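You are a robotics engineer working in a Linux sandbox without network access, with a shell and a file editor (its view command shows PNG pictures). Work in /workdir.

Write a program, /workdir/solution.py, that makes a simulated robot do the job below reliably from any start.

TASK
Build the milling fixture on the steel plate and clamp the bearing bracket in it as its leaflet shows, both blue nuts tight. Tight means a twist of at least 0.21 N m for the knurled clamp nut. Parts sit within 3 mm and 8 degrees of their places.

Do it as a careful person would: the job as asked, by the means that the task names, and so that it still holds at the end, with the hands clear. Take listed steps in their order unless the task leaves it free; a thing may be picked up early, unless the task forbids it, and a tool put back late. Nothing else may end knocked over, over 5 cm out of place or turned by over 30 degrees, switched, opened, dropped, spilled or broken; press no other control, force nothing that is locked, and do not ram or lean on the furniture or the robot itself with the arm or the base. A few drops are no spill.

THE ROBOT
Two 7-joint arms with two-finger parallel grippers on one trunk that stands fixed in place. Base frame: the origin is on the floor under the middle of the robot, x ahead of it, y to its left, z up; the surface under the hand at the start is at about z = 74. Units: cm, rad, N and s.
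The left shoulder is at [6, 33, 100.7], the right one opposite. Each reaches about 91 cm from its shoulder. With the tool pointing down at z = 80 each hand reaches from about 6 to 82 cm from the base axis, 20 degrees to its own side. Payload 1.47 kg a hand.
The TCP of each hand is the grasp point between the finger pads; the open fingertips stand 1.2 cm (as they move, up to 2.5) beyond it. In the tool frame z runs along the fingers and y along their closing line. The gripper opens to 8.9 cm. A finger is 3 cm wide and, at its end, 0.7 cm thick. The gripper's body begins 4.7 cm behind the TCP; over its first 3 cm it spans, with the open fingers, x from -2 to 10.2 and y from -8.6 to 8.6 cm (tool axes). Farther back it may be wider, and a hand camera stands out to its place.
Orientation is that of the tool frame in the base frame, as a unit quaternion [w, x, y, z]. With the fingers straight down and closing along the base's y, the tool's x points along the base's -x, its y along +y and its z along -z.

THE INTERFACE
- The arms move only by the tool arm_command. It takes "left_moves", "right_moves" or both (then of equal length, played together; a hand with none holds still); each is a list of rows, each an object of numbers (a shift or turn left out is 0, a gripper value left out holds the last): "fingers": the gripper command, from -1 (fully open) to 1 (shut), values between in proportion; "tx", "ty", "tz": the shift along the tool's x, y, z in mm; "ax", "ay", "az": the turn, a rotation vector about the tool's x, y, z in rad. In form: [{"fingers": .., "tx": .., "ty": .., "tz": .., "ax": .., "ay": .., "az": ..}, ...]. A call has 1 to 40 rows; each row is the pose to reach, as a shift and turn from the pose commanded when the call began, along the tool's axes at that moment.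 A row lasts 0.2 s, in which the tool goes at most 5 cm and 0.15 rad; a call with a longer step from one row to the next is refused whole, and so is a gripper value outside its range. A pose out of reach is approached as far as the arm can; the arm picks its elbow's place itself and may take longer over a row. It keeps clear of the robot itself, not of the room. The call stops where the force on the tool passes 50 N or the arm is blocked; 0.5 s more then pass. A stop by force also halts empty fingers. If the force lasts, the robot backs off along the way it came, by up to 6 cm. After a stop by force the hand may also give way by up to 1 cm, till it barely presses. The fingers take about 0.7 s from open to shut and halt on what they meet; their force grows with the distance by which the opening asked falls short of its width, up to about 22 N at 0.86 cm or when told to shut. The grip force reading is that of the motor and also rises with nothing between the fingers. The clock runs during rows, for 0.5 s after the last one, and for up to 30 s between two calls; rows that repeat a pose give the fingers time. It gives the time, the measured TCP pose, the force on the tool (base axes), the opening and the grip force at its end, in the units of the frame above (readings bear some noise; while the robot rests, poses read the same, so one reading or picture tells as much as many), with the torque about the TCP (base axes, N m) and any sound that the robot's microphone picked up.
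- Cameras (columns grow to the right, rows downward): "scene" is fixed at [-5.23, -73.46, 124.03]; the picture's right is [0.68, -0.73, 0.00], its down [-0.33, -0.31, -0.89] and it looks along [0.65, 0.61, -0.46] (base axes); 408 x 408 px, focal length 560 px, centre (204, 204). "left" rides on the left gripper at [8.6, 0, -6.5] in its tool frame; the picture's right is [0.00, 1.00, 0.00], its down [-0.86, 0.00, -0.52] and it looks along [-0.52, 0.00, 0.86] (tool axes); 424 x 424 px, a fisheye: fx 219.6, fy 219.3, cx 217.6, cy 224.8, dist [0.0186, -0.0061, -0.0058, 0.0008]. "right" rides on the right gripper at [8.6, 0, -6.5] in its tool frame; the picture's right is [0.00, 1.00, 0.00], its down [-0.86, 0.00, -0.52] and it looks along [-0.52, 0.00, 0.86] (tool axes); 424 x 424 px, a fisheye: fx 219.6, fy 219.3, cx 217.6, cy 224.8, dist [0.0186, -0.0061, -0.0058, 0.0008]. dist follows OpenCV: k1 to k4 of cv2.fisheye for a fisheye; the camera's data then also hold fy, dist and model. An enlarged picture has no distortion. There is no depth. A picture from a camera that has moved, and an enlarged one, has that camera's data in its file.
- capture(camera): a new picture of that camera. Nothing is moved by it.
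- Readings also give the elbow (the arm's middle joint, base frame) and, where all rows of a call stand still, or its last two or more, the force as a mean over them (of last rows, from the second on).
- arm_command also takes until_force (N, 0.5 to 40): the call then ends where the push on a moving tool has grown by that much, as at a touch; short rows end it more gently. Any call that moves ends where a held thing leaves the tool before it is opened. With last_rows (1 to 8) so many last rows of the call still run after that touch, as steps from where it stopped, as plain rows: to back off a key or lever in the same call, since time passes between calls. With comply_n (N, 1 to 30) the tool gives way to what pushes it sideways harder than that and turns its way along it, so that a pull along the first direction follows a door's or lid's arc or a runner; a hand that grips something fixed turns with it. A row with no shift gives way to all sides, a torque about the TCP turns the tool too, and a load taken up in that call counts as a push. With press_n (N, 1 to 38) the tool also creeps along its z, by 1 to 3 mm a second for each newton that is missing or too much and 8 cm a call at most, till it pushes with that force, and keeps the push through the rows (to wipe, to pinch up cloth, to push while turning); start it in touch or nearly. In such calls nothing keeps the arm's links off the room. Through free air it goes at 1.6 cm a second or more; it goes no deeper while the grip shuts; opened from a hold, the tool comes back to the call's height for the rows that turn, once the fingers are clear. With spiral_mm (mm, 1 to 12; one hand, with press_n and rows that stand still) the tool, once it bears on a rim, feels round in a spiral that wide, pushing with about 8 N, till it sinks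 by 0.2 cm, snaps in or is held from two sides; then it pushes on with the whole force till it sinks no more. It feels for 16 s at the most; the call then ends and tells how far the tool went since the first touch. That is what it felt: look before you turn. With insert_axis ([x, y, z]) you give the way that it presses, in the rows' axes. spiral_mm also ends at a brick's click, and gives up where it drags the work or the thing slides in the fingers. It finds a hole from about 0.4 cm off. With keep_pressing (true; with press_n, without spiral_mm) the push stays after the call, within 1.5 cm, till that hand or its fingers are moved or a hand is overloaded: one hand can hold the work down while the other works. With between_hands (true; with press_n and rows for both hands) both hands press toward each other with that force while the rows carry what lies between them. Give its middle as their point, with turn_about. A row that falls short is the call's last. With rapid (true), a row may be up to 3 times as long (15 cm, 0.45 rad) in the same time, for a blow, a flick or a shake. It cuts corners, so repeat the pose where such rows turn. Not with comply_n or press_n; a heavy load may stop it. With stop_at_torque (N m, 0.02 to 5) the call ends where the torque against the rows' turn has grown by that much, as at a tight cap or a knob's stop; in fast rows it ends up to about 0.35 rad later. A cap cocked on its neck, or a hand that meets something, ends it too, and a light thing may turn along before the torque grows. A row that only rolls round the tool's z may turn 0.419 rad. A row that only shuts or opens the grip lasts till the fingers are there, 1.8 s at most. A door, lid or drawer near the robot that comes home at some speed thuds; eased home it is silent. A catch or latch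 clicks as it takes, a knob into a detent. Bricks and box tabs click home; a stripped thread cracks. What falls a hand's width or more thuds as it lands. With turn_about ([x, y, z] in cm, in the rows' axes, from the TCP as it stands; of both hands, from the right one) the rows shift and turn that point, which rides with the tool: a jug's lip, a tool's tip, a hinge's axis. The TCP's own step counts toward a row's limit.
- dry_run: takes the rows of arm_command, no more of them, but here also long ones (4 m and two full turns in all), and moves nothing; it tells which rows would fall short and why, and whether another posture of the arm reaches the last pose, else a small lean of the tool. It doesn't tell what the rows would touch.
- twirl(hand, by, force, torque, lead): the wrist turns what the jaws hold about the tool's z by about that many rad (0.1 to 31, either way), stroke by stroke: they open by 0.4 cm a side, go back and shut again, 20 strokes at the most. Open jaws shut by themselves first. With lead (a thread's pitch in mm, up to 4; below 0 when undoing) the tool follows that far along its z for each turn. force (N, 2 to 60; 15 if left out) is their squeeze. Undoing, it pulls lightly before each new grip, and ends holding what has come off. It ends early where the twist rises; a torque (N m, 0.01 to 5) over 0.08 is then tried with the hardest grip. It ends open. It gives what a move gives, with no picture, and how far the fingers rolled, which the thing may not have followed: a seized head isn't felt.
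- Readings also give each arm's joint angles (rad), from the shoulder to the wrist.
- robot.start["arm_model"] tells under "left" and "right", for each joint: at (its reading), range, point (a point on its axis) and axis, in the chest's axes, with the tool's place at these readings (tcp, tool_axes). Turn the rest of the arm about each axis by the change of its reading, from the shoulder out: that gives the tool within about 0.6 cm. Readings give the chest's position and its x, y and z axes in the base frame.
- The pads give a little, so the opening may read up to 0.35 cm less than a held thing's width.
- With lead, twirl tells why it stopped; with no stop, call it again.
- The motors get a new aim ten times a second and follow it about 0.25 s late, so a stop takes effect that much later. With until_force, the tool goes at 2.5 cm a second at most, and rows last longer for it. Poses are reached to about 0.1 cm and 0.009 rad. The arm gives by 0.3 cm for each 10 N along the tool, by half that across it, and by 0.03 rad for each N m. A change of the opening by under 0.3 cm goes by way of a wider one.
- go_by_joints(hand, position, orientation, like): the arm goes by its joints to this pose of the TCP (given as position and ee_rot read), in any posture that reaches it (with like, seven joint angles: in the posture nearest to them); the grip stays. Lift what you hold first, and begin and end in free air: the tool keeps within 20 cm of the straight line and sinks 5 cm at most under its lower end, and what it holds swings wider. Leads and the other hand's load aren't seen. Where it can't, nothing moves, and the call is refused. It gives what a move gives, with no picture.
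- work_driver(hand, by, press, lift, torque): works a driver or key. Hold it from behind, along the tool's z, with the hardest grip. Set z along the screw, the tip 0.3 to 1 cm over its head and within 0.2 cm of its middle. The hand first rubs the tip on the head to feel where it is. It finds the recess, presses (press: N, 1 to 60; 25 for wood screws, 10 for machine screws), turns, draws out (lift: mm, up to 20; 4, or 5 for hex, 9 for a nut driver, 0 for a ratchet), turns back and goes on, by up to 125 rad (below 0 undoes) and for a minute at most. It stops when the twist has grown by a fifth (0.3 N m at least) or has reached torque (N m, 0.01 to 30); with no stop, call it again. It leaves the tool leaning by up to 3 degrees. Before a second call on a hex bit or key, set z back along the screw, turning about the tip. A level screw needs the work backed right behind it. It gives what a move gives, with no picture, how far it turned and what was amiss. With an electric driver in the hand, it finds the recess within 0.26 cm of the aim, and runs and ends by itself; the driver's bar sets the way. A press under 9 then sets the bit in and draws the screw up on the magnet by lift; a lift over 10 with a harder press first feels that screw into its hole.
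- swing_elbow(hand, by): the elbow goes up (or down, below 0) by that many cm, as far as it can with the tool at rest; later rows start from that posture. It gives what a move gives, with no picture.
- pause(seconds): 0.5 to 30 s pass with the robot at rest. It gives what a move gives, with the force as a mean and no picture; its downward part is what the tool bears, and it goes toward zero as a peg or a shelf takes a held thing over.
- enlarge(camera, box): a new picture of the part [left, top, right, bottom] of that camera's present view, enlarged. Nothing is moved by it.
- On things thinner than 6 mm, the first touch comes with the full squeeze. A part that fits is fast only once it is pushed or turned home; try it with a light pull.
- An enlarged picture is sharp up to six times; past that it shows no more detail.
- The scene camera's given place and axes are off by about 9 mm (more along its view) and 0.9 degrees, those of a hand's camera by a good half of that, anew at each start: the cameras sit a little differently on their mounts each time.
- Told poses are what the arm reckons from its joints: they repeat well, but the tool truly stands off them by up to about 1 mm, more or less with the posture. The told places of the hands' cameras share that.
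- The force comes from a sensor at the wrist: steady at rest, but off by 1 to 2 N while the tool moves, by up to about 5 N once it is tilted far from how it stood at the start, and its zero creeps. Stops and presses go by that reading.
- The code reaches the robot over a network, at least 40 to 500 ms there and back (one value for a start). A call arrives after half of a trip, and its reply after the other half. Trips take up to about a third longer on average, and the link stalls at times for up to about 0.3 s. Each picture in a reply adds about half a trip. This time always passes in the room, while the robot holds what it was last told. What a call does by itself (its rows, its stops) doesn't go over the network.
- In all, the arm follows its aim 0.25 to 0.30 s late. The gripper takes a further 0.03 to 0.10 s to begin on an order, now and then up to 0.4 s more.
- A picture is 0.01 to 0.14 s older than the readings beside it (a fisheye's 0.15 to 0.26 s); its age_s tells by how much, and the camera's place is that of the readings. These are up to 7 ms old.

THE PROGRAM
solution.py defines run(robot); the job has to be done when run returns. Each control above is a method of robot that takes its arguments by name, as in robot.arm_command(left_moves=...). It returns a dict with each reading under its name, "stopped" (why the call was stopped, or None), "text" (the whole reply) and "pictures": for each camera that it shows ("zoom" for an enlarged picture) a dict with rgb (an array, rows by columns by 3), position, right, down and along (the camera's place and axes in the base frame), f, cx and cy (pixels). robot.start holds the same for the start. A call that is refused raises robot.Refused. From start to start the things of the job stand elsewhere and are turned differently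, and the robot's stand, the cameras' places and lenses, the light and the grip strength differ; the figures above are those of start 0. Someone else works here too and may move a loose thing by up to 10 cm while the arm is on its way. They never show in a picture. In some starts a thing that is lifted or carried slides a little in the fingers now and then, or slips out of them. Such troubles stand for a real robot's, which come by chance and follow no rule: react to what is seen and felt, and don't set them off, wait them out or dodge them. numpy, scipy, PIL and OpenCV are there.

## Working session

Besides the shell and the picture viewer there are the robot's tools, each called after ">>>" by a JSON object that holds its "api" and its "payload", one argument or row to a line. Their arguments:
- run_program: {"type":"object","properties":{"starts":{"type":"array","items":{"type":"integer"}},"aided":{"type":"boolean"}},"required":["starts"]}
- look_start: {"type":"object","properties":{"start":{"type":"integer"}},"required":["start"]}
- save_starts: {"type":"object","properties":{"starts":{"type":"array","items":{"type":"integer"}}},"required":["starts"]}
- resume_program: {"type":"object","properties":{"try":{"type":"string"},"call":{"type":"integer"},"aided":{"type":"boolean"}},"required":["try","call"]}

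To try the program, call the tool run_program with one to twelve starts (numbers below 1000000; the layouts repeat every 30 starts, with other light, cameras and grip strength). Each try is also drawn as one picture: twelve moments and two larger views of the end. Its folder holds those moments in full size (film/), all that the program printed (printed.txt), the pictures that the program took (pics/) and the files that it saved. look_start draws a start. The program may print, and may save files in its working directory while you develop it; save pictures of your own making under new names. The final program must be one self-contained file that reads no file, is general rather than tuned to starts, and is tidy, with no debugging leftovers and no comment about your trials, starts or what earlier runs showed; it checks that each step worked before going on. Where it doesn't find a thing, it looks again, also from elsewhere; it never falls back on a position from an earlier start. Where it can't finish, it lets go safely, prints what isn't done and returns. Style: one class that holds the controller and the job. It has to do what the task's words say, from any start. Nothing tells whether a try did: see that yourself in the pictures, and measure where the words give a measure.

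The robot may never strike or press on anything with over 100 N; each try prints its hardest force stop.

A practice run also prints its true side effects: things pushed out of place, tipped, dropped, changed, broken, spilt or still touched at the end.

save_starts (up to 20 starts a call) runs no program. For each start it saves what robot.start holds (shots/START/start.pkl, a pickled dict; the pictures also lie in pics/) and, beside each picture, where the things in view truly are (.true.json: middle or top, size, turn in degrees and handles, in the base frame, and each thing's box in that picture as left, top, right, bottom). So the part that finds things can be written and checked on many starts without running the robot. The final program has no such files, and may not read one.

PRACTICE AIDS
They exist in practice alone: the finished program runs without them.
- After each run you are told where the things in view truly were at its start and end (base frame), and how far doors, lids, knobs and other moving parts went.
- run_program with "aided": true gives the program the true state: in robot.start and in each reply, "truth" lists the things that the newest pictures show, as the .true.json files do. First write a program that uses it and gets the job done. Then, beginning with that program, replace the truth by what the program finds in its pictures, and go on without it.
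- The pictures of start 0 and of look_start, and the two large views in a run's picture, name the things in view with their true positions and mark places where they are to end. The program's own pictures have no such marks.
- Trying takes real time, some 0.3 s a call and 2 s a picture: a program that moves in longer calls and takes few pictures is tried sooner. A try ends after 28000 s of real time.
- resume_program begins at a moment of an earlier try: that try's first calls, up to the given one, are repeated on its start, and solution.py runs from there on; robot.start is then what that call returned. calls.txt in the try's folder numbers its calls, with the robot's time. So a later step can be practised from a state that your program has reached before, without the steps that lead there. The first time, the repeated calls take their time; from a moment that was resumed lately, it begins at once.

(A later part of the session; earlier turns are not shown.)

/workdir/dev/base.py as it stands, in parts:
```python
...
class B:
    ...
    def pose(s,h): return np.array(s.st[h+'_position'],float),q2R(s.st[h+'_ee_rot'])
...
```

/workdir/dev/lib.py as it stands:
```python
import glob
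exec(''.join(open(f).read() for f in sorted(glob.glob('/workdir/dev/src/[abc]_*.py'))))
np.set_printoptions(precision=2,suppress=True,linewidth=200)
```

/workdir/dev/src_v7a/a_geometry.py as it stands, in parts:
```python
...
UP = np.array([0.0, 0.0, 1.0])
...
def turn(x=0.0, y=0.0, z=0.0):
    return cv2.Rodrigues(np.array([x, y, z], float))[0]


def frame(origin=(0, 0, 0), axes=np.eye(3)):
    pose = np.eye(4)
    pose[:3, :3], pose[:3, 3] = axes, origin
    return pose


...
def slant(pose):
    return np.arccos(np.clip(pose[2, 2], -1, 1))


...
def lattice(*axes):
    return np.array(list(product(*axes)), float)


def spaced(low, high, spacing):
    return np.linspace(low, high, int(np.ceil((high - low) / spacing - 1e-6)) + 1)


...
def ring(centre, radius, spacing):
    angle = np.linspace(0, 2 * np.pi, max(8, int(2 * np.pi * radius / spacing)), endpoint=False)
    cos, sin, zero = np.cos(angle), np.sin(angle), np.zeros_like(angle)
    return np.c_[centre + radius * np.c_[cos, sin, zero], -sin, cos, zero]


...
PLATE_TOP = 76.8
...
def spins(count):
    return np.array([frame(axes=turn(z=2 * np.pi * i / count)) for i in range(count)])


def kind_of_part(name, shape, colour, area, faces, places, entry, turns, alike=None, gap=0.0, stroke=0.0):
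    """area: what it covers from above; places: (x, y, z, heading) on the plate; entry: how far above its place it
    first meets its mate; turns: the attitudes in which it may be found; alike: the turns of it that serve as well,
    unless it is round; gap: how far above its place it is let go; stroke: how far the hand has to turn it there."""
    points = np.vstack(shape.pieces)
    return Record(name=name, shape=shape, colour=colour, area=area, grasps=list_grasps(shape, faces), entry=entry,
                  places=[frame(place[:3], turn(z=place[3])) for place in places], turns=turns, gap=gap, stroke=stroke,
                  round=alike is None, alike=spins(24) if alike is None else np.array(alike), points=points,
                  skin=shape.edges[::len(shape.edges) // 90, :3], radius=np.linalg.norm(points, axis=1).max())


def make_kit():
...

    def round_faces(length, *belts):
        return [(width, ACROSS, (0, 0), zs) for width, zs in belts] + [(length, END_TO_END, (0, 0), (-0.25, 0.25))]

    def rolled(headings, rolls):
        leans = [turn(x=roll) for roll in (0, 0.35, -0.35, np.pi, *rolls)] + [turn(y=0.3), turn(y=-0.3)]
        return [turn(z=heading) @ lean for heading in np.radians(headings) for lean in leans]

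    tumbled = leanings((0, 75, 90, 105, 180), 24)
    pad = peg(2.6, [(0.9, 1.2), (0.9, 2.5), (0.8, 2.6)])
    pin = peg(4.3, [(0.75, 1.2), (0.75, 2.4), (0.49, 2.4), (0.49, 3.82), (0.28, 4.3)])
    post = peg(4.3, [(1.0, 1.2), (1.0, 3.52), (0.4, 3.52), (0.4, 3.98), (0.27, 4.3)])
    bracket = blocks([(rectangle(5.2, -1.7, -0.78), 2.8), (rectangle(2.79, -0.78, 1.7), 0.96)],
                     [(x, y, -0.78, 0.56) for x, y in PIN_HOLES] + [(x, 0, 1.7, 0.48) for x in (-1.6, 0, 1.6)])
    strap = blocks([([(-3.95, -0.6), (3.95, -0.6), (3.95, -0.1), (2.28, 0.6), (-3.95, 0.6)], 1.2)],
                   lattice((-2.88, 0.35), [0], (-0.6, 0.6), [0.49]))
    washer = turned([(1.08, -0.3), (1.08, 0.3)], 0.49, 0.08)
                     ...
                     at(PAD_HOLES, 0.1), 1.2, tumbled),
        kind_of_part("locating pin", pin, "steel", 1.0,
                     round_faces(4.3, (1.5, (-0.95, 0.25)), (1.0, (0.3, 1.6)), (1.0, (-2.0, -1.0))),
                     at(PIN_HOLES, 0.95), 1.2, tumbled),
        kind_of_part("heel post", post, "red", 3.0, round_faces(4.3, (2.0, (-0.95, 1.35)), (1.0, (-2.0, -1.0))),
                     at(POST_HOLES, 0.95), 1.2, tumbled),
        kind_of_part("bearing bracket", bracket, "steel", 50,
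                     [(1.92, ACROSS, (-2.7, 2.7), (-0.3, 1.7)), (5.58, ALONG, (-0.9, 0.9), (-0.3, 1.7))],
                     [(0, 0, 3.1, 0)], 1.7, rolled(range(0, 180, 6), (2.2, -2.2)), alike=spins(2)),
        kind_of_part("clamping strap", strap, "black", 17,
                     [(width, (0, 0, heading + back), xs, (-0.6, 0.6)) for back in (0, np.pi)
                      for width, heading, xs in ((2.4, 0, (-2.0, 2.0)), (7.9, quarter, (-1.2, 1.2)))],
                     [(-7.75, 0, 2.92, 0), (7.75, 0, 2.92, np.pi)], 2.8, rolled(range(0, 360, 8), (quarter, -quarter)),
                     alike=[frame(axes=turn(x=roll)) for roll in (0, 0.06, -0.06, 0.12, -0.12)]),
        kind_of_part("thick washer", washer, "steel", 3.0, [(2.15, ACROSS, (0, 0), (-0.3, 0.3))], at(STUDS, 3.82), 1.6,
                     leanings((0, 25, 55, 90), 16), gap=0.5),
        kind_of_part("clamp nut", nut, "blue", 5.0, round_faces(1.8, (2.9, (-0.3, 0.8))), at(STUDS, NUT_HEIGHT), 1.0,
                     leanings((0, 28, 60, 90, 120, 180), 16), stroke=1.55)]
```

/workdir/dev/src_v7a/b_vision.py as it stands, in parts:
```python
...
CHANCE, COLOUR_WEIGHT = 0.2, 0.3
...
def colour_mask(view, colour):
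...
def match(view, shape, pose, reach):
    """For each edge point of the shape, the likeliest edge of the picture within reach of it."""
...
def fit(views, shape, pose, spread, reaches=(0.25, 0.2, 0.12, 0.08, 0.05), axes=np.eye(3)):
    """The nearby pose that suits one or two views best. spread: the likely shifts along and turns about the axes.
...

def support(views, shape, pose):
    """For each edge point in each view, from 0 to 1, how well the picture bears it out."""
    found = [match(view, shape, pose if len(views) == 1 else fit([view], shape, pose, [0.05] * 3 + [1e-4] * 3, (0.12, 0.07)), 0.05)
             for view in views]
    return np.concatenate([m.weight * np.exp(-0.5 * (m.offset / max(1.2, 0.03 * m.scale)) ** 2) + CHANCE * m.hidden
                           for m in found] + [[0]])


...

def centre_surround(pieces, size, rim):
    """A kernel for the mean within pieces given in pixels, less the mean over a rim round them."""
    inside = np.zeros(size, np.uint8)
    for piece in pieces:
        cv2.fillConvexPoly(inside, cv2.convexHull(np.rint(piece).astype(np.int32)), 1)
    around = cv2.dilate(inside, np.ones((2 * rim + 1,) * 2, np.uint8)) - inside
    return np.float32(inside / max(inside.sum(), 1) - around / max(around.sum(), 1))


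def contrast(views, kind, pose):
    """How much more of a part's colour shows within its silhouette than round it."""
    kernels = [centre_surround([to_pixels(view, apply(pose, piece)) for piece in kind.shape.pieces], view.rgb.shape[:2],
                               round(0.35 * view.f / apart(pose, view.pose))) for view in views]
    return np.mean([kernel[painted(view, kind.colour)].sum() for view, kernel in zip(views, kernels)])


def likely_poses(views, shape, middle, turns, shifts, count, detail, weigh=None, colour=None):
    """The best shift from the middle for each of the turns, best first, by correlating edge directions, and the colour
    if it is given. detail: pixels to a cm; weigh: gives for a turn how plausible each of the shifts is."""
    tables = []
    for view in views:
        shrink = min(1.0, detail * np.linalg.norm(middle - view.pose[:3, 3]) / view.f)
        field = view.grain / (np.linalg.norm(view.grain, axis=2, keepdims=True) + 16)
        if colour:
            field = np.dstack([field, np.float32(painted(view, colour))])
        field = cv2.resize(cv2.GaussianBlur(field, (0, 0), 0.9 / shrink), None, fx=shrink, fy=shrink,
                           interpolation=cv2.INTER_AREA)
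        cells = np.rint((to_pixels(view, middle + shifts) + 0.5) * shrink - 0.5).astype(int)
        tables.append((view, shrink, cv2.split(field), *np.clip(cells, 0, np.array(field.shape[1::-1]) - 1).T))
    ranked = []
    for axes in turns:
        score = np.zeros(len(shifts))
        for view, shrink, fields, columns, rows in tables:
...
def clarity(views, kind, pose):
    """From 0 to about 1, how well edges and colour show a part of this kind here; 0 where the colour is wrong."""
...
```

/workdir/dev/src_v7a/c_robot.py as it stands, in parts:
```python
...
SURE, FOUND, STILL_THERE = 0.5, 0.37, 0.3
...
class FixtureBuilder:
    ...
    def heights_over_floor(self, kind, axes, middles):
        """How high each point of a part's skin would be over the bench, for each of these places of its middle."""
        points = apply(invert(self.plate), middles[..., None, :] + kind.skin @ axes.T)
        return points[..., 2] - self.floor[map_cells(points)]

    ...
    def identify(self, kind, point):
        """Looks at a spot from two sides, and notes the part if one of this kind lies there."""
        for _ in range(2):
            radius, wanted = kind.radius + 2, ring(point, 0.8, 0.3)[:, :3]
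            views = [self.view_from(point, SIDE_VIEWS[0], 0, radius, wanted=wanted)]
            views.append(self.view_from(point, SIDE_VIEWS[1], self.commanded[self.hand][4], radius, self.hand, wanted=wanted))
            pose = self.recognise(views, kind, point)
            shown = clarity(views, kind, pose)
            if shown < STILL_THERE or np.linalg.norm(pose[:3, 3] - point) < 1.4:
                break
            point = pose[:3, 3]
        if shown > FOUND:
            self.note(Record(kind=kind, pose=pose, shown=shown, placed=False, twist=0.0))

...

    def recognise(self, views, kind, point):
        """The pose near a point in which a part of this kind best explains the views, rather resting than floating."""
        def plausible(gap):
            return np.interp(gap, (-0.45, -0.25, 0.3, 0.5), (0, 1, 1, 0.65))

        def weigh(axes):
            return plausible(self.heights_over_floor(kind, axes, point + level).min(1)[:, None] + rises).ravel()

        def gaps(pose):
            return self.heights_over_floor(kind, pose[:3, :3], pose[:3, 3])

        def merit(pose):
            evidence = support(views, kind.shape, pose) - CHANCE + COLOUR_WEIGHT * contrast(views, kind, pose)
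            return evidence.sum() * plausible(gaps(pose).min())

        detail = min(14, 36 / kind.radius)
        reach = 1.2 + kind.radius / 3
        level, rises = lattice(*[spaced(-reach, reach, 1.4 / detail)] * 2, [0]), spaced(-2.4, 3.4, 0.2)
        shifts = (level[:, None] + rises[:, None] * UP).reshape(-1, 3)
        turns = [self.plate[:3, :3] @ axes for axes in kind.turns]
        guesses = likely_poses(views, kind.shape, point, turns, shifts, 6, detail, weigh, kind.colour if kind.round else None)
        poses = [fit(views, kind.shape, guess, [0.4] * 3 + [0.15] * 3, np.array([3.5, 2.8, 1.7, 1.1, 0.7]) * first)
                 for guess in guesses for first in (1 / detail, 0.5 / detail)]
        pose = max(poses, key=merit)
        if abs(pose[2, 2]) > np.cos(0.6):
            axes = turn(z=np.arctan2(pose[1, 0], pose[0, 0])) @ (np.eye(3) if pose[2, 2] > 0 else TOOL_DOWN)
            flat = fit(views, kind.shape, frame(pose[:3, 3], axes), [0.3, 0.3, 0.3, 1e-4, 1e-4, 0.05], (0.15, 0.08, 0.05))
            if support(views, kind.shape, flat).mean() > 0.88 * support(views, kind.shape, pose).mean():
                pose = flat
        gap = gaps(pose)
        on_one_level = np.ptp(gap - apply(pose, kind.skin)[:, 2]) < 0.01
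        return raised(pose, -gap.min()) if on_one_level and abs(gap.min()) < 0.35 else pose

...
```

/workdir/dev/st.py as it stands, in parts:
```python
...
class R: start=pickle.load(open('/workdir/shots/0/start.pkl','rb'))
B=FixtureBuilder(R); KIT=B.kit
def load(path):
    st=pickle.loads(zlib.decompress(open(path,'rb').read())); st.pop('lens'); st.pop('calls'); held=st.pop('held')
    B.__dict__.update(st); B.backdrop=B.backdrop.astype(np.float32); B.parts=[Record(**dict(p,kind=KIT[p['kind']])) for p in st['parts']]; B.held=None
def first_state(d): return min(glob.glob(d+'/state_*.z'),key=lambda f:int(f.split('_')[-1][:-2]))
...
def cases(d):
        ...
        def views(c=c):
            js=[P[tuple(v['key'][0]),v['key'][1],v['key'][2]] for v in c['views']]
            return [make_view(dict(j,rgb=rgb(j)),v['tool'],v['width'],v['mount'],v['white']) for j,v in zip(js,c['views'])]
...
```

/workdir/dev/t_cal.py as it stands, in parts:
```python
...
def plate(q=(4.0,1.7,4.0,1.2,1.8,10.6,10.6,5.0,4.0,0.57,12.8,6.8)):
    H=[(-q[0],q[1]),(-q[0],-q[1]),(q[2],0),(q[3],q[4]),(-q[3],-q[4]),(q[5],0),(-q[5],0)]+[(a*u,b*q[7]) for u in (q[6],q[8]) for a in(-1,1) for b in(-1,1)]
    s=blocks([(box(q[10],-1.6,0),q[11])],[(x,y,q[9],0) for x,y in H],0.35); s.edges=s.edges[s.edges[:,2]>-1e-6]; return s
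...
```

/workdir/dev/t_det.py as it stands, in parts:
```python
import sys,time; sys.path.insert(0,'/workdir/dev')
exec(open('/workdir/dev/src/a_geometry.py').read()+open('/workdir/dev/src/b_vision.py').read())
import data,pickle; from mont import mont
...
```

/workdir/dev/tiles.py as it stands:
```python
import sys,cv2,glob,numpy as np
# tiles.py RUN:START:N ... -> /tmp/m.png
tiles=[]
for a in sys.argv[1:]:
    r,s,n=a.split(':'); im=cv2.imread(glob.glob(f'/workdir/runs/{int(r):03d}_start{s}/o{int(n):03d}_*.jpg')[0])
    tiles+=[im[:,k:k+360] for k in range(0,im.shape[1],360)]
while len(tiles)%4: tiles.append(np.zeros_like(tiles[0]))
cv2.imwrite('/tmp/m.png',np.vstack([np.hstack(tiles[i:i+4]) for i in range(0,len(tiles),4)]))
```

View /tmp/m.png

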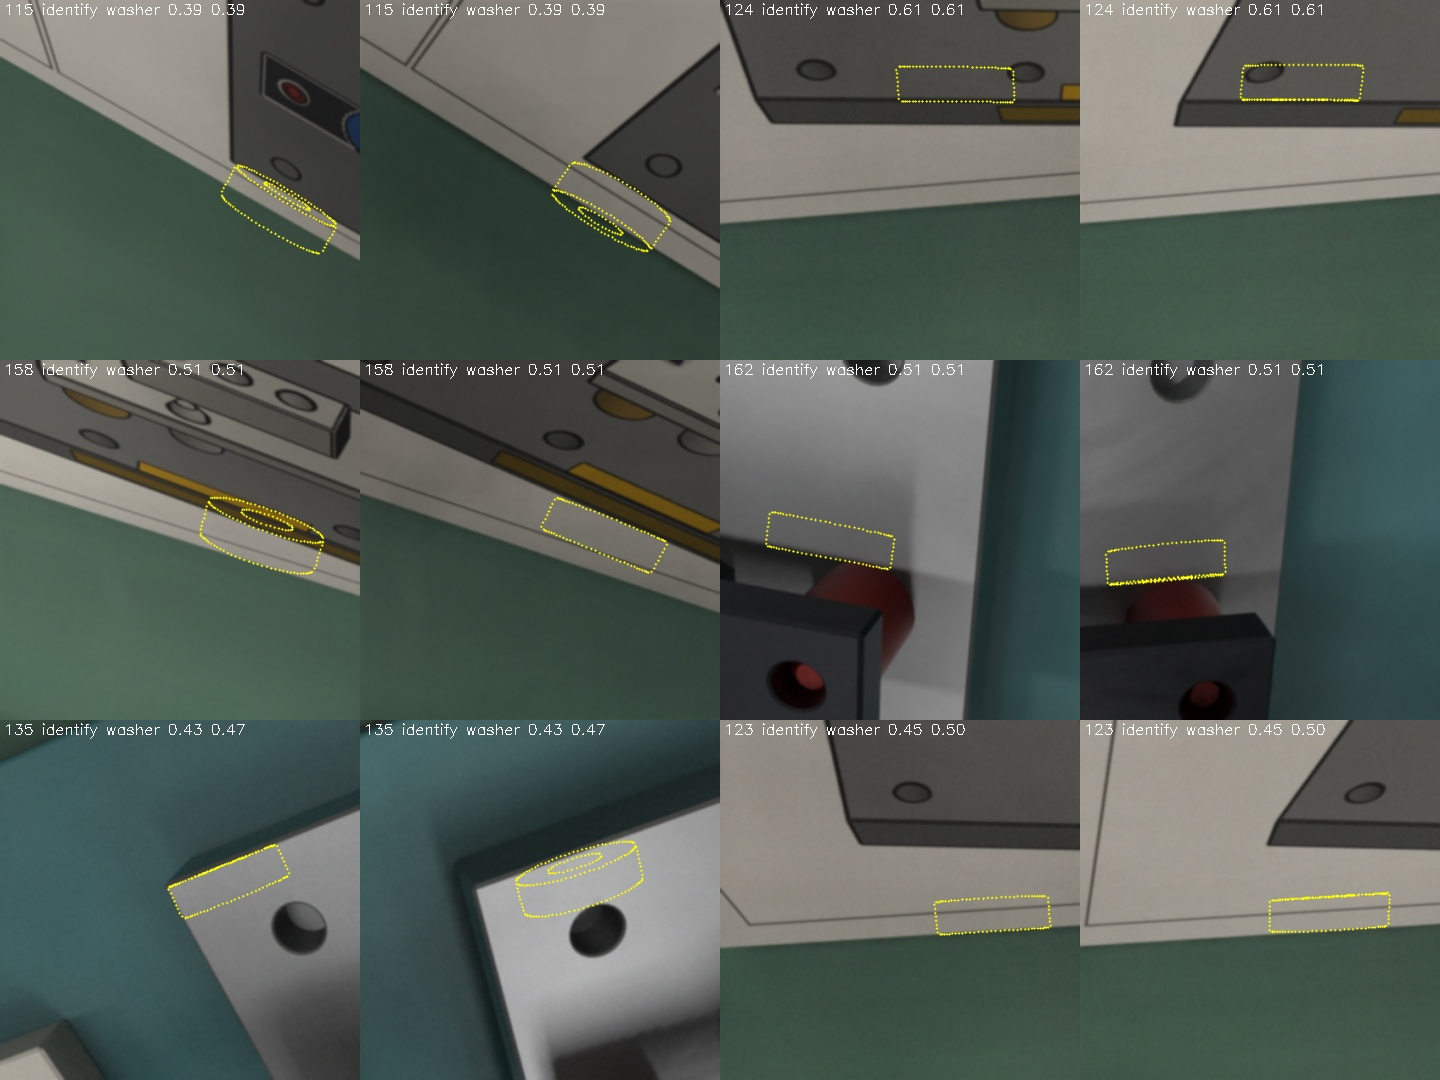

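```bash
cd /workdir/dev && cat > t_weak.py <<'EOF'
from st import *
import glob, scipy.linalg as sl
out=[]
def stats(vs,shape,pose):
    found = [match(v, shape, pose if len(vs) == 1 else fit([v], shape, pose, [0.05] * 3 + [1e-4] * 3, (0.12, 0.07)), 0.05) for v in vs]
    S=[m.weight * np.exp(-0.5 * (m.offset / max(1.2, 0.03 * m.scale)) ** 2) + CHANCE * m.hidden for m in found]
    weak=[];dd=[]
    for m,s in zip(found,S):
        if len(s)<3: weak.append(0); dd.append(0); continue
        n=m.normals; weak.append(sl.eigh((n*s[:,None]).T@n,n.T@n+1e-6*np.eye(2),eigvals_only=True)[0])
        d=np.linalg.norm(m.found[:,None]-m.found,axis=2)/m.scale; w=1/np.exp(-(d/0.12)**2).sum(1); dd.append((w*s).sum()/w.sum())
    return np.concatenate(S+[[0]]).mean(),np.mean(weak),np.mean(dd)
for d in sorted(glob.glob('/workdir/runs/01[467]_start*')+glob.glob('/workdir/runs/020_start*')):
    if not os.path.exists(d+'/cases.pkl'): continue
    for c in cases(d):
        if c['where']!='identify' or not c['truth']: continue
        ts=[t for t in c['truth'] if t['name'].split()[-1]==c['kind'].split()[-1]]
        e=min([np.linalg.norm(c['pose'][:3,3]-t['centre']) for t in ts]+[99])
        try: vs=c['get']()
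        except KeyError: continue
        cl=clarity(vs,c['k'],c['pose'])
        if cl<0.3 and e>0.5: continue
        out.append((c['kind'].split()[-1],e,cl,*stats(vs,c['k'].shape,c['pose']),d[-12:],c['n'],np.degrees(slant(c['pose']))))
pickle.dump(out,open('/tmp/weak.pkl','wb'))
EOF
time python3 t_weak.py; cat > /tmp/a.py <<'EOF'
import pickle,numpy as np
o=pickle.load(open('/tmp/weak.pkl','rb'))
for k in sorted(set(x[0] for x in o)):
    T=np.array([x[2:6] for x in o if x[0]==k and x[1]<0.5]); F=np.array([x[2:6] for x in o if x[0]==k and x[1]>1 and x[2]>0.37]).reshape(-1,4)
    print(k,len(T),'true pct0/2/10/50',*[np.percentile(T[:,j],[0,2,10,50]).round(2) for j in range(4)])
    if len(F): print('   ',len(F),'false pct50/75/90/100',*[np.percentile(F[:,j],[50,75,90,100]).round(2) for j in range(4)])
print([(x[0],round(x[2],2),round(x[4],2),x[6],x[7]) for x in sorted((x for x in o if x[1]<0.5),key=lambda x:x[4])[:14]])
EOF
python3 /tmp/a.py | sed 's/np.float64//g'
```

```text
bracket 65 true pct0/2/10/50 [0.55 0.66 0.78 0.84] [0.51 0.66 0.67 0.73] [0.49 0.6  0.63 0.67] [0.52 0.65 0.67 0.73]
    6 false pct50/75/90/100 [0.56 0.74 0.77 0.79] [0.56 0.74 0.77 0.79] [0.33 0.65 0.67 0.68] [0.59 0.74 0.76 0.77]
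nut 105 true pct0/2/10/50 [0.52 0.56 0.62 0.71] [0.4  0.44 0.5  0.59] [0.34 0.37 0.43 0.53] [0.4  0.45 0.5  0.62]
pad 200 true pct0/2/10/50 [0.66 0.69 0.86 0.93] [0.54 0.57 0.74 0.81] [0.44 0.51 0.71 0.78] [0.54 0.58 0.75 0.83]
    1 false pct50/75/90/100 [0.43 0.43 0.43 0.43] [0.4 0.4 0.4 0.4] [0.2 0.2 0.2 0.2] [0.36 0.36 0.36 0.36]
pin 159 true pct0/2/10/50 [0.39 0.45 0.54 0.74] [0.29 0.34 0.44 0.68] [0.24 0.28 0.39 0.63] [0.28 0.34 0.43 0.68]
    2 false pct50/75/90/100 [0.38 0.38 0.38 0.38] [0.29 0.29 0.3  0.3 ] [0.25 0.26 0.26 0.26] [0.24 0.24 0.24 0.24]
post 138 true pct0/2/10/50 [0.43 0.46 0.52 0.83] [0.34 0.37 0.43 0.71] [0.26 0.27 0.33 0.63] [0.35 0.39 0.45 0.71]
strap 168 true pct0/2/10/50 [0.22 0.24 0.69 0.84] [0.22 0.24 0.6  0.72] [0.13 0.15 0.55 0.67] [0.23 0.26 0.6  0.72]
    44 false pct50/75/90/100 [0.44 0.47 0.52 0.57] [0.43 0.47 0.49 0.57] [0.17 0.3  0.36 0.4 ] [0.4  0.46 0.49 0.51]
washer 108 true pct0/2/10/50 [0.58 0.63 0.71 0.77] [0.46 0.55 0.59 0.66] [0.33 0.44 0.53 0.61] [0.42 0.53 0.58 0.66]
    29 false pct50/75/90/100 [0.5  0.51 0.57 0.62] [0.45 0.51 0.57 0.62] [0.08 0.11 0.16 0.26] [0.4  0.46 0.51 0.55]
[('strap', (0.26), (0.13), '020_start308', 113), ('strap', (0.22), (0.14), '020_start308', 106), ('strap', (0.24), (0.15), '020_start308', 102), ('strap', (0.27), (0.15), '020_start308', 88), ('strap', (0.25), (0.16), '020_start308', 104), ('strap', (0.25), (0.17), '020_start308', 108), ('strap', (0.27), (0.17), '020_start308', 115), ('strap', (0.26), (0.2), '020_start308', 98), ('strap', (0.22), (0.22), '020_start308', 103), ('strap', (0.23), (0.22), '020_start308', 109), ('pin', (0.39), (0.24), '014_start148', 14), ('pin', (0.41), (0.24), '014_start148', 69), ('post', (0.45), (0.26), '014_start149', 94), ('post', (0.48), (0.26), '014_start149',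 57)]
real	2m59.501s
user	2m53.112s
sys	0m1.536s
```

```bash
cd /workdir/dev && python3 - <<'EOF'
import re
p='src/b_vision.py'; s=open(p).read()
old=s[s.index('def support(views, shape, pose):'):s.index('def centre_surround')]
new='''def borne_out(views, shape, pose):
    """For each view, the normals of the edge points and, from 0 to 1, how well the picture bears each of them out."""
    found = [match(view, shape, pose if len(views) == 1 else fit([view], shape, pose, [0.05] * 3 + [1e-4] * 3, (0.12, 0.07)), 0.05)
             for view in views]
    return [(m.normals, m.weight * np.exp(-0.5 * (m.offset / max(1.2, 0.03 * m.scale)) ** 2) + CHANCE * m.hidden) for m in found]


def support(views, shape, pose):
    return np.concatenate([shown for _, shown in borne_out(views, shape, pose)] + [[0]])


def least_support(views, shape, pose):
    """The mean support of the edges that run in the worst direction, which a mere line in the picture does not give."""
    directions = ring((0, 0, 0), 1, 0.2)[:, :2].T
    tables = [(shown, (normals @ directions) ** 2) for normals, shown in borne_out(views, shape, pose)]
    return np.mean([(shown @ shares / (shares.sum(0) + 1e-6)).min() for shown, shares in tables])


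def painted(view, colour):
    """From 0 to 1, how much each pixel looks like a part of this colour."""
    shades = {"gold": {"glare": 1}, "steel": {"grey": 1}, "black": {"grey": 0.25}}.get(colour, {})
    return np.float32(np.max([share * colour_mask(view, shade) for shade, share in {colour: 1, **shades}.items()], 0))


'''
s=s.replace(old,new)
s=s.replace("np.mean([kernel[painted(view, kind.colour)].sum() for view, kernel in zip(views, kernels)])","np.mean([(kernel * painted(view, kind.colour)).sum() for view, kernel in zip(views, kernels)])")
s=s.replace("np.dstack([field, np.float32(painted(view, colour))])","np.dstack([field, painted(view, colour)])")
open(p,'w').write(s)
p='src/a_geometry.py'; s=open(p).read()
old=s[s.index('    def rolled(headings, rolls):'):s.index('    tumbled = ')]
new='''    def rolled(headings, level_rolls, rolls, pitches):
        leans = [turn(x=roll) for roll in level_rolls] + [turn(y=pitch) @ turn(x=roll) for roll, pitch in product(rolls, pitches)]
        return [turn(z=heading) @ lean for heading in np.radians(headings) for lean in leans]

'''
s=s.replace(old,new)
s=s.replace("rolled(range(0, 180, 6), (2.2, -2.2))","rolled(range(0, 180, 6), (0.35, -0.35, np.pi, 2.2, -2.2), [0], (0, 0.3, -0.3))")
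s=s.replace("rolled(range(0, 360, 8), (quarter, -quarter))","\n                     rolled(range(0, 360, 9), (0.35, -0.35), quarter * np.arange(4), (0, 0.25, -0.25, 0.5, -0.5))").replace(", \n",",\n")
open(p,'w').write(s)
p='src/c_robot.py'; s=open(p).read()
s=s.replace("""        guesses = likely_poses(views, kind.shape, point, turns, shifts, 6, detail, weigh, kind.colour if kind.round else None)
""","""        colour = kind.colour if kind.round or kind.colour == "black" else None
        guesses = likely_poses(views, kind.shape, point, turns, shifts, 6, detail, weigh, colour)
""")
s=s.replace("        if shown > FOUND:\n","        if shown > FOUND and least_support(views, kind.shape, pose) > 0.2:\n")
open(p,'w').write(s)
EOF
cat > t_strap.py <<'EOF'
from st import *
import glob
pat=sys.argv[1:]
for d in sorted(sum((glob.glob('/workdir/runs/'+p) for p in pat),[])):
    if not os.path.exists(d+'/cases.pkl'): continue
    load(first_state(d)); seen=[]
    for c in cases(d):
        if c['where']!='identify' or not c['truth'] or 'strap' not in c['kind']: continue
        ts=[t for t in c['truth'] if 'strap' in t['name']]
        if not ts: continue
        t=min(ts,key=lambda t:np.linalg.norm((c['point']-t['centre'])[:2])); off=np.linalg.norm((c['point']-t['centre'])[:2])
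        key=tuple(np.round(c['point'][:2]/1.5))
        if off>3.5 or key in seen: continue
        seen.append(key)
        try: vs=c['get']()
        except KeyError: continue
        t0=time.process_time(); B.plate=c['plate']; p=B.recognise(vs,c['k'],c['point'])
        e0,e1=(np.linalg.norm(q[:3,3]-t['centre']) for q in (c['pose'],p))
        dang=np.degrees(np.linalg.norm(Rotation.from_matrix(p[:3,:3].T@c['pose'][:3,:3]).as_rotvec()))
        print(d[-12:],c['n'],'off %.1f old %.2f new %.2f T%.0f trueT%.0f dang %.0f clar %.2f weak %.2f cpu %.0f'%(off,e0,e1,np.degrees(slant(p)),t['tilt'],dang,clarity(vs,c['k'],p),least_support(vs,c['k'].shape,p),time.process_time()-t0),flush=True)
EOF
(python3 t_strap.py 020_start30[378] > /tmp/s1.txt 2>&1 & python3 t_strap.py '020_start30[0124569]' '020_start31*' > /tmp/s2.txt 2>&1 & sleep 500; cat /tmp/s1.txt /tmp/s2.txt)
```

```text
020_start303 7 off 0.3 old 0.13 new 0.13 T0 trueT0 dang 0 clar 0.94 weak 0.77 cpu 27
020_start303 8 off 0.6 old 0.17 new 0.17 T0 trueT0 dang 0 clar 0.94 weak 0.76 cpu 26
020_start303 86 off 1.7 old 0.19 new 0.19 T0 trueT0 dang 0 clar 0.83 weak 0.70 cpu 27
020_start303 87 off 0.2 old 0.19 new 0.20 T0 trueT0 dang 0 clar 0.80 weak 0.68 cpu 27
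020_start303 99 off 0.1 old 0.21 new 0.21 T0 trueT0 dang 0 clar 0.78 weak 0.63 cpu 26
020_start303 101 off 1.0 old 1.69 new 0.07 T90 trueT81 dang 172 clar 0.55 weak 0.22 cpu 27
020_start303 102 off 1.0 old 3.22 new 0.31 T84 trueT81 dang 162 clar 0.50 weak 0.37 cpu 24
020_start303 104 off 2.7 old 1.49 new 0.17 T86 trueT81 dang 179 clar 0.50 weak 0.13 cpu 25
020_start303 107 off 2.5 old 1.51 new 0.27 T80 trueT81 dang 21 clar 0.72 weak 0.59 cpu 26
020_start303 109 off 0.1 old 1.28 new 0.68 T87 trueT81 dang 26 clar 0.48 weak 0.22 cpu 25
020_start303 125 off 2.0 old 1.17 new 0.42 T85 trueT81 dang 179 clar 0.56 weak 0.43 cpu 26
020_start307 7 off 0.2 old 0.15 new 0.15 T0 trueT0 dang 0 clar 0.80 weak 0.64 cpu 26
020_start307 8 off 0.3 old 0.19 new 0.18 T13 trueT13 dang 0 clar 0.68 weak 0.53 cpu 25
020_start307 84 off 0.8 old 1.85 new 1.91 T17 trueT0 dang 175 clar 0.35 weak 0.18 cpu 25
020_start307 106 off 0.2 old 0.15 new 0.15 T0 trueT0 dang 0 clar 0.84 weak 0.63 cpu 25
020_start307 127 off 1.2 old 0.13 new 1.84 T19 trueT0 dang 19 clar 0.34 weak 0.12 cpu 23
020_start307 128 off 0.1 old 0.54 new 0.48 T180 trueT0 dang 163 clar 0.35 weak 0.12 cpu 27
020_start307 130 off 2.4 old 0.15 new 0.15 T0 trueT0 dang 0 clar 0.81 weak 0.60 cpu 25
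020_start308 7 off 0.2 old 0.10 new 0.10 T0 trueT0 dang 0 clar 0.84 weak 0.70 cpu 25
020_start300 7 off 0.3 old 0.18 new 0.18 T0 trueT0 dang 0 clar 0.89 weak 0.71 cpu 27
020_start300 8 off 0.3 old 0.24 new 0.24 T25 trueT26 dang 0 clar 0.79 weak 0.65 cpu 27
020_start300 99 off 0.1 old 0.17 new 0.17 T0 trueT0 dang 0 clar 0.91 weak 0.71 cpu 27
020_start301 7 off 0.3 old 0.08 new 0.08 T0 trueT0 dang 0 clar 0.93 weak 0.72 cpu 27
020_start301 8 off 0.2 old 0.04 new 0.04 T0 trueT0 dang 0 clar 0.80 weak 0.62 cpu 27
020_start301 107 off 1.0 old 1.85 new 0.69 T28 trueT0 dang 180 clar 0.32 weak 0.22 cpu 27
020_start301 108 off 0.9 old 0.11 new 2.04 T174 trueT0 dang 175 clar 0.38 weak 0.26 cpu 25
020_start301 114 off 0.1 old 0.06 new 0.06 T0 trueT0 dang 0 clar 0.92 weak 0.75 cpu 24
020_start301 128 off 0.9 old 0.09 new 0.09 T91 trueT90 dang 0 clar 0.82 weak 0.69 cpu 24
020_start302 7 off 0.6 old 0.07 new 0.07 T0 trueT0 dang 0 clar 0.92 weak 0.79 cpu 26
020_start302 8 off 0.9 old 0.11 new 0.11 T17 trueT15 dang 0 clar 0.81 weak 0.67 cpu 27
020_start302 71 off 0.4 old 0.18 new 0.18 T180 trueT180 dang 0 clar 0.75 weak 0.60 cpu 25
020_start302 83 off 0.1 old 0.06 new 0.06 T89 trueT90 dang 0 clar 0.90 weak 0.79 cpu 26
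020_start302 91 off 0.5 old 0.06 new 0.06 T0 trueT0 dang 0 clar 0.91 weak 0.72 cpu 24
020_start304 7 off 1.8 old 0.22 new 0.22 T0 trueT0 dang 0 clar 0.80 weak 0.64 cpu 26
020_start304 8 off 0.2 old 0.24 new 0.24 T0 trueT0 dang 0 clar 0.82 weak 0.69 cpu 25
020_start304 9 off 1.4 old 0.20 new 0.20 T0 trueT0 dang 0 clar 0.81 weak 0.65 cpu 28
020_start305 7 off 0.3 old 0.13 new 0.13 T0 trueT0 dang 0 clar 0.83 weak 0.64 cpu 26
```

```bash
cd /workdir/dev && sleep 200; tail -n +19 /tmp/s1.txt; tail -n +19 /tmp/s2.txt; pkill -f t_strap.py; python3 tiles.py 020:307:127 020:301:107 020:301:108 020:307:128
```

```text
020_start308 7 off 0.2 old 0.10 new 0.10 T0 trueT0 dang 0 clar 0.84 weak 0.70 cpu 25
020_start308 8 off 0.3 old 0.13 new 0.13 T0 trueT0 dang 0 clar 0.80 weak 0.63 cpu 25
020_start308 88 off 1.1 old 0.49 new 0.24 T100 trueT101 dang 20 clar 0.66 weak 0.47 cpu 27
020_start308 98 off 0.3 old 0.29 new 0.29 T100 trueT100 dang 179 clar 0.79 weak 0.36 cpu 25
020_start308 101 off 1.0 old 0.69 new 0.27 T93 trueT100 dang 26 clar 0.60 weak 0.25 cpu 27
020_start305 8 off 0.4 old 0.15 new 0.14 T8 trueT8 dang 0 clar 0.80 weak 0.64 cpu 23
020_start305 74 off 0.3 old 0.12 new 0.12 T180 trueT180 dang 0 clar 0.73 weak 0.65 cpu 25
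020_start305 77 off 2.6 old 0.13 new 0.13 T180 trueT180 dang 0 clar 0.81 weak 0.67 cpu 25
020_start306 7 off 0.1 old 0.08 new 0.08 T0 trueT0 dang 0 clar 0.88 weak 0.71 cpu 26
020_start306 8 off 0.4 old 0.09 new 0.09 T0 trueT0 dang 0 clar 0.90 weak 0.76 cpu 28
020_start306 95 off 0.1 old 0.12 new 0.12 T0 trueT0 dang 0 clar 0.97 weak 0.78 cpu 26
020_start306 97 off 0.8 old 0.14 new 0.14 T0 trueT0 dang 0 clar 0.82 weak 0.71 cpu 26
020_start306 119 off 0.3 old 0.15 new 0.15 T89 trueT90 dang 0 clar 0.86 weak 0.74 cpu 27
020_start309 7 off 0.4 old 0.20 new 0.20 T0 trueT0 dang 0 clar 0.94 weak 0.77 cpu 28
```

View /tmp/m.png

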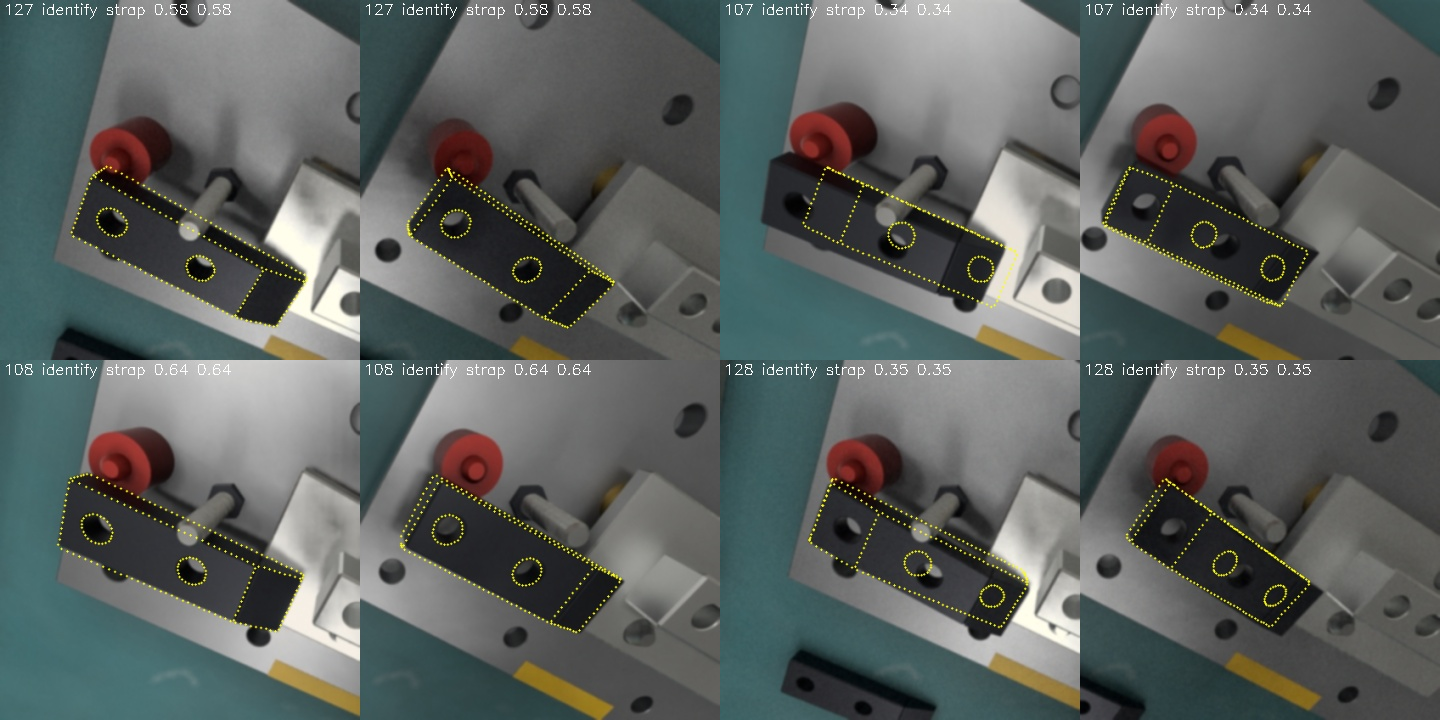

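```bash
cd /workdir/dev && python3 - <<'EOF'
p='src/a_geometry.py'; s=open(p).read()
s=s.replace("""def kind_of_part(name, shape, colour, area, faces, places, entry, turns, alike=None, gap=0.0, stroke=0.0):
    \"\"\"area: what it covers from above; places: (x, y, z, heading) on the plate; entry: how far above its place it
    first meets its mate; turns: the attitudes in which it may be found; alike: the turns of it that serve as well,
    unless it is round; gap: how far above its place it is let go; stroke: how far the hand has to turn it there.\"\"\"
""","""def kind_of_part(name, shape, colour, area, faces, places, entry, turns, flips=(), alike=None, gap=0.0, stroke=0.0):
    \"\"\"area: what it covers from above; places: (x, y, z, heading) on the plate; entry: how far above its place it
    first meets its mate; turns: the attitudes in which it may be found; flips: the axes about which half a turn
    leaves it looking much the same; alike: the turns of it that serve as well, unless it is round; gap: how far above
    its place it is let go; stroke: how far the hand has to turn it there.\"\"\"
""")
s=s.replace("""                  round=alike is None, alike""","""                  flips=[np.eye(4)] + [frame(axes=turn(*np.pi * axis)) for axis in flips],
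                  round=alike is None, alike""")
s=s.replace("""    def rolled(headings, level_rolls, rolls, pitches):
        leans = [turn(x=roll) for roll in level_rolls] + [turn(y=pitch) @ turn(x=roll) for roll, pitch in product(rolls, pitches)]
        return [turn(z=heading) @ lean for heading in np.radians(headings) for lean in leans]
""","""    def rolled(*leans):
        return [turn(z=heading) @ turn(y=pitch) @ turn(x=roll) for heading in np.radians(range(0, 180, 6))
                for roll, pitch in [(0.35, 0), (-0.35, 0), *leans]]
""")
s=s.replace("""rolled(range(0, 180, 6), (0.35, -0.35, np.pi, 2.2, -2.2), [0], (0, 0.3, -0.3)), alike=spins(2)),""","""rolled((0, 0.3), (0, -0.3), *product((0, np.pi, 2.2, -2.2), [0])), alike=spins(2)),""")
s=s.replace("""rolled(range(0, 360, 9), (0.35, -0.35), quarter * np.arange(4), (0, 0.25, -0.25, 0.5, -0.5)),""","""rolled(*product((0, quarter), (0, 0.25, -0.25, 0.5, -0.5))), flips=np.eye(3),""")
open(p,'w').write(s)
p='src/c_robot.py'; s=open(p).read()
old=s[s.index('    def recognise(self'):s.index('        pose = max(poses, key=merit)')]
new='''    def recognise(self, views, kind, point):
        """The pose near a point in which a part of this kind best explains the views. Away from the placed parts,
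        on which it may lie, it rather rests on the bench than floats."""
        on_fixture = any(np.linalg.norm((part.pose[:3, 3] - point)[:2]) < part.kind.radius + kind.radius
                         for part in self.parts if part.placed)

        def plausible(gap):
            return np.interp(gap, (-0.45, -0.25, 0.3, 0.5), (0, 1, 1, 0.9 if on_fixture else 0.65))

        def guess(middle):
            def weigh(axes):
                return plausible(self.heights_over_floor(kind, axes, middle + level).min(1)[:, None] + rises).ravel()

            colour = kind.colour if kind.round or kind.colour == "black" else None
            return likely_poses(views, kind.shape, middle, turns, shifts, 6, detail, weigh, colour)

        def gaps(pose):
            return self.heights_over_floor(kind, pose[:3, :3], pose[:3, 3])

        def merit(pose):
            evidence = support(views, kind.shape, pose) - CHANCE + COLOUR_WEIGHT * contrast(views, kind, pose)
            return evidence.sum() * plausible(gaps(pose).min())

        detail = min(14, 36 / kind.radius)
        reach = 1.2 + kind.radius / 3
        level, rises = lattice(*[spaced(-reach, reach, 1.4 / detail)] * 2, [0]), spaced(-2.4, 3.4, 0.2)
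        shifts = (level[:, None] + rises[:, None] * UP).reshape(-1, 3)
        turns = [self.plate[:3, :3] @ axes for axes in kind.turns]
        guesses = guess(point) + (guess(point + 2 * UP) if on_fixture and point[2] < PLATE_TOP + 2 else [])
        poses = [fit(views, kind.shape, start @ flip, [0.4] * 3 + [0.15] * 3, np.array([3.5, 2.8, 1.7, 1.1, 0.7]) * first)
                 for start, flip, first in product(guesses, kind.flips, (1 / detail, 0.5 / detail))]
'''
s=s.replace(old,new)
open(p,'w').write(s)
p='t_strap.py'; s=open(p).read()
s=s.replace("load(first_state(d))","load(max(glob.glob(d+'/state_*.z'),key=lambda f:int(f.split('_')[-1][:-2]))); allp=B.parts")
s=s.replace("t0=time.process_time();","B.parts=allp if c['n']>30 else []; t0=time.process_time();")
s=s.replace("if off>3.5 or key in seen: continue","if off>3.5 or key in seen or (c['n']<30 and os.environ.get('LATE')): continue")
open(p,'w').write(s)
EOF
sed -n '/def make_kit/,$p' src/a_geometry.py | tail -22
(LATE=1 python3 t_strap.py 020_start30[38] > /tmp/s1.txt 2>&1 & LATE=1 python3 t_strap.py '020_start30[17]' '020_start30[0256]' '020_start31*' > /tmp/s2.txt 2>&1 & sleep 480; cat /tmp/s1.txt /tmp/s2.txt)
```

```text
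        kind_of_part("rest pad", pad, "gold", 2.5, round_faces(2.6, (1.8, (-0.1, 1.2)), (1.0, (-1.15, -0.15))),
                     at(PAD_HOLES, 0.1), 1.2, tumbled),
        kind_of_part("locating pin", pin, "steel", 1.0,
                     round_faces(4.3, (1.5, (-0.95, 0.25)), (1.0, (0.3, 1.6)), (1.0, (-2.0, -1.0))),
                     at(PIN_HOLES, 0.95), 1.2, tumbled),
        kind_of_part("heel post", post, "red", 3.0, round_faces(4.3, (2.0, (-0.95, 1.35)), (1.0, (-2.0, -1.0))),
                     at(POST_HOLES, 0.95), 1.2, tumbled),
        kind_of_part("bearing bracket", bracket, "steel", 50,
                     [(1.92, ACROSS, (-2.7, 2.7), (-0.3, 1.7)), (5.58, ALONG, (-0.9, 0.9), (-0.3, 1.7))],
                     [(0, 0, 3.1, 0)], 1.7, rolled((0, 0.3), (0, -0.3), *product((0, np.pi, 2.2, -2.2), [0])), alike=spins(2)),
        kind_of_part("clamping strap", strap, "black", 17,
                     [(width, (0, 0, heading + back), xs, (-0.6, 0.6)) for back in (0, np.pi)
                      for width, heading, xs in ((2.4, 0, (-2.0, 2.0)), (7.9, quarter, (-1.2, 1.2)))],
                     [(-7.75, 0, 2.92, 0), (7.75, 0, 2.92, np.pi)], 2.8,
                     rolled(*product((0, quarter), (0, 0.25, -0.25, 0.5, -0.5))), flips=np.eye(3),
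                     alike=[frame(axes=turn(x=roll)) for roll in (0, 0.06, -0.06, 0.12, -0.12)]),
        kind_of_part("thick washer", washer, "steel", 3.0, [(2.15, ACROSS, (0, 0), (-0.3, 0.3))], at(STUDS, 3.82), 1.6,
                     leanings((0, 25, 55, 90), 16), gap=0.5),
        kind_of_part("clamp nut", nut, "blue", 5.0, round_faces(1.8, (2.9, (-0.3, 0.8))), at(STUDS, NUT_HEIGHT), 1.0,
                     leanings((0, 28, 60, 90, 120, 180), 16), stroke=1.55)]


020_start303 86 off 1.7 old 0.19 new 0.19 T0 trueT0 dang 0 clar 0.83 weak 0.70 cpu 27
020_start303 87 off 0.2 old 0.19 new 0.19 T0 trueT0 dang 0 clar 0.80 weak 0.68 cpu 26
020_start303 99 off 0.1 old 0.21 new 0.21 T0 trueT0 dang 0 clar 0.78 weak 0.63 cpu 13
020_start303 101 off 1.0 old 1.69 new 0.20 T81 trueT81 dang 27 clar 0.77 weak 0.67 cpu 28
020_start303 102 off 1.0 old 3.22 new 0.20 T81 trueT81 dang 157 clar 0.80 weak 0.65 cpu 26
020_start303 104 off 2.7 old 1.49 new 0.30 T86 trueT81 dang 179 clar 0.54 weak 0.27 cpu 28
020_start303 107 off 2.5 old 1.51 new 0.29 T80 trueT81 dang 21 clar 0.72 weak 0.58 cpu 13
020_start303 109 off 0.1 old 1.28 new 0.36 T84 trueT81 dang 24 clar 0.56 weak 0.43 cpu 28
020_start303 125 off 2.0 old 1.17 new 0.29 T80 trueT81 dang 174 clar 0.74 weak 0.63 cpu 27
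020_start308 88 off 1.1 old 0.49 new 0.32 T101 trueT101 dang 21 clar 0.69 weak 0.35 cpu 25
020_start308 98 off 0.3 old 0.29 new 0.28 T100 trueT100 dang 179 clar 0.79 weak 0.37 cpu 27
020_start308 101 off 1.0 old 0.69 new 0.20 T100 trueT100 dang 26 clar 0.74 weak 0.57 cpu 26
020_start300 99 off 0.1 old 0.17 new 0.17 T0 trueT0 dang 0 clar 0.91 weak 0.71 cpu 13
020_start301 107 off 1.0 old 1.85 new 0.07 T0 trueT0 dang 179 clar 0.79 weak 0.63 cpu 26
020_start301 108 off 0.9 old 0.11 new 0.05 T0 trueT0 dang 0 clar 0.80 weak 0.65 cpu 27
020_start301 114 off 0.1 old 0.06 new 0.06 T0 trueT0 dang 0 clar 0.92 weak 0.75 cpu 15
020_start301 128 off 0.9 old 0.09 new 0.09 T91 trueT90 dang 0 clar 0.82 weak 0.69 cpu 24
020_start302 71 off 0.4 old 0.18 new 0.18 T180 trueT180 dang 0 clar 0.75 weak 0.60 cpu 26
020_start302 83 off 0.1 old 0.06 new 0.06 T89 trueT90 dang 0 clar 0.90 weak 0.79 cpu 14
020_start302 91 off 0.5 old 0.06 new 0.06 T0 trueT0 dang 0 clar 0.91 weak 0.72 cpu 27
020_start305 74 off 0.3 old 0.12 new 0.12 T180 trueT180 dang 0 clar 0.73 weak 0.65 cpu 14
020_start305 77 off 2.6 old 0.13 new 0.13 T180 trueT180 dang 0 clar 0.81 weak 0.67 cpu 14
020_start306 95 off 0.1 old 0.12 new 0.12 T0 trueT0 dang 0 clar 0.97 weak 0.78 cpu 13
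020_start306 97 off 0.8 old 0.14 new 0.14 T0 trueT0 dang 0 clar 0.82 weak 0.71 cpu 26
020_start306 99 off 0.3 old 0.05 new 0.05 T0 trueT0 dang 0 clar 0.90 weak 0.77 cpu 14
020_start306 119 off 0.3 old 0.15 new 0.15 T89 trueT90 dang 0 clar 0.86 weak 0.74 cpu 14
020_start307 84 off 0.8 old 1.85 new 0.18 T0 trueT0 dang 179 clar 0.72 weak 0.53 cpu 24
020_start307 106 off 0.2 old 0.15 new 0.15 T0 trueT0 dang 0 clar 0.84 weak 0.63 cpu 15
020_start307 127 off 1.2 old 0.13 new 0.13 T0 trueT0 dang 0 clar 0.68 weak 0.51 cpu 28
020_start307 128 off 0.1 old 0.54 new 0.09 T0 trueT0 dang 179 clar 0.73 weak 0.55 cpu 14
020_start307 130 off 2.4 old 0.15 new 0.15 T0 trueT0 dang 0 clar 0.81 weak 0.60 cpu 13
020_start310 77 off 1.6 old 0.13 new 0.13 T0 trueT0 dang 0 clar 0.81 weak 0.65 cpu 27
020_start310 78 off 0.1 old 0.13 new 0.13 T0 trueT0 dang 0 clar 0.83 weak 0.66 cpu 26
020_start310 94 off 0.1 old 0.03 new 0.03 T0 trueT0 dang 0 clar 0.87 weak 0.72 cpu 14
020_start310 96 off 0.6 old 0.11 new 0.11 T180 trueT180 dang 0 clar 0.81 weak 0.66 cpu 28
```

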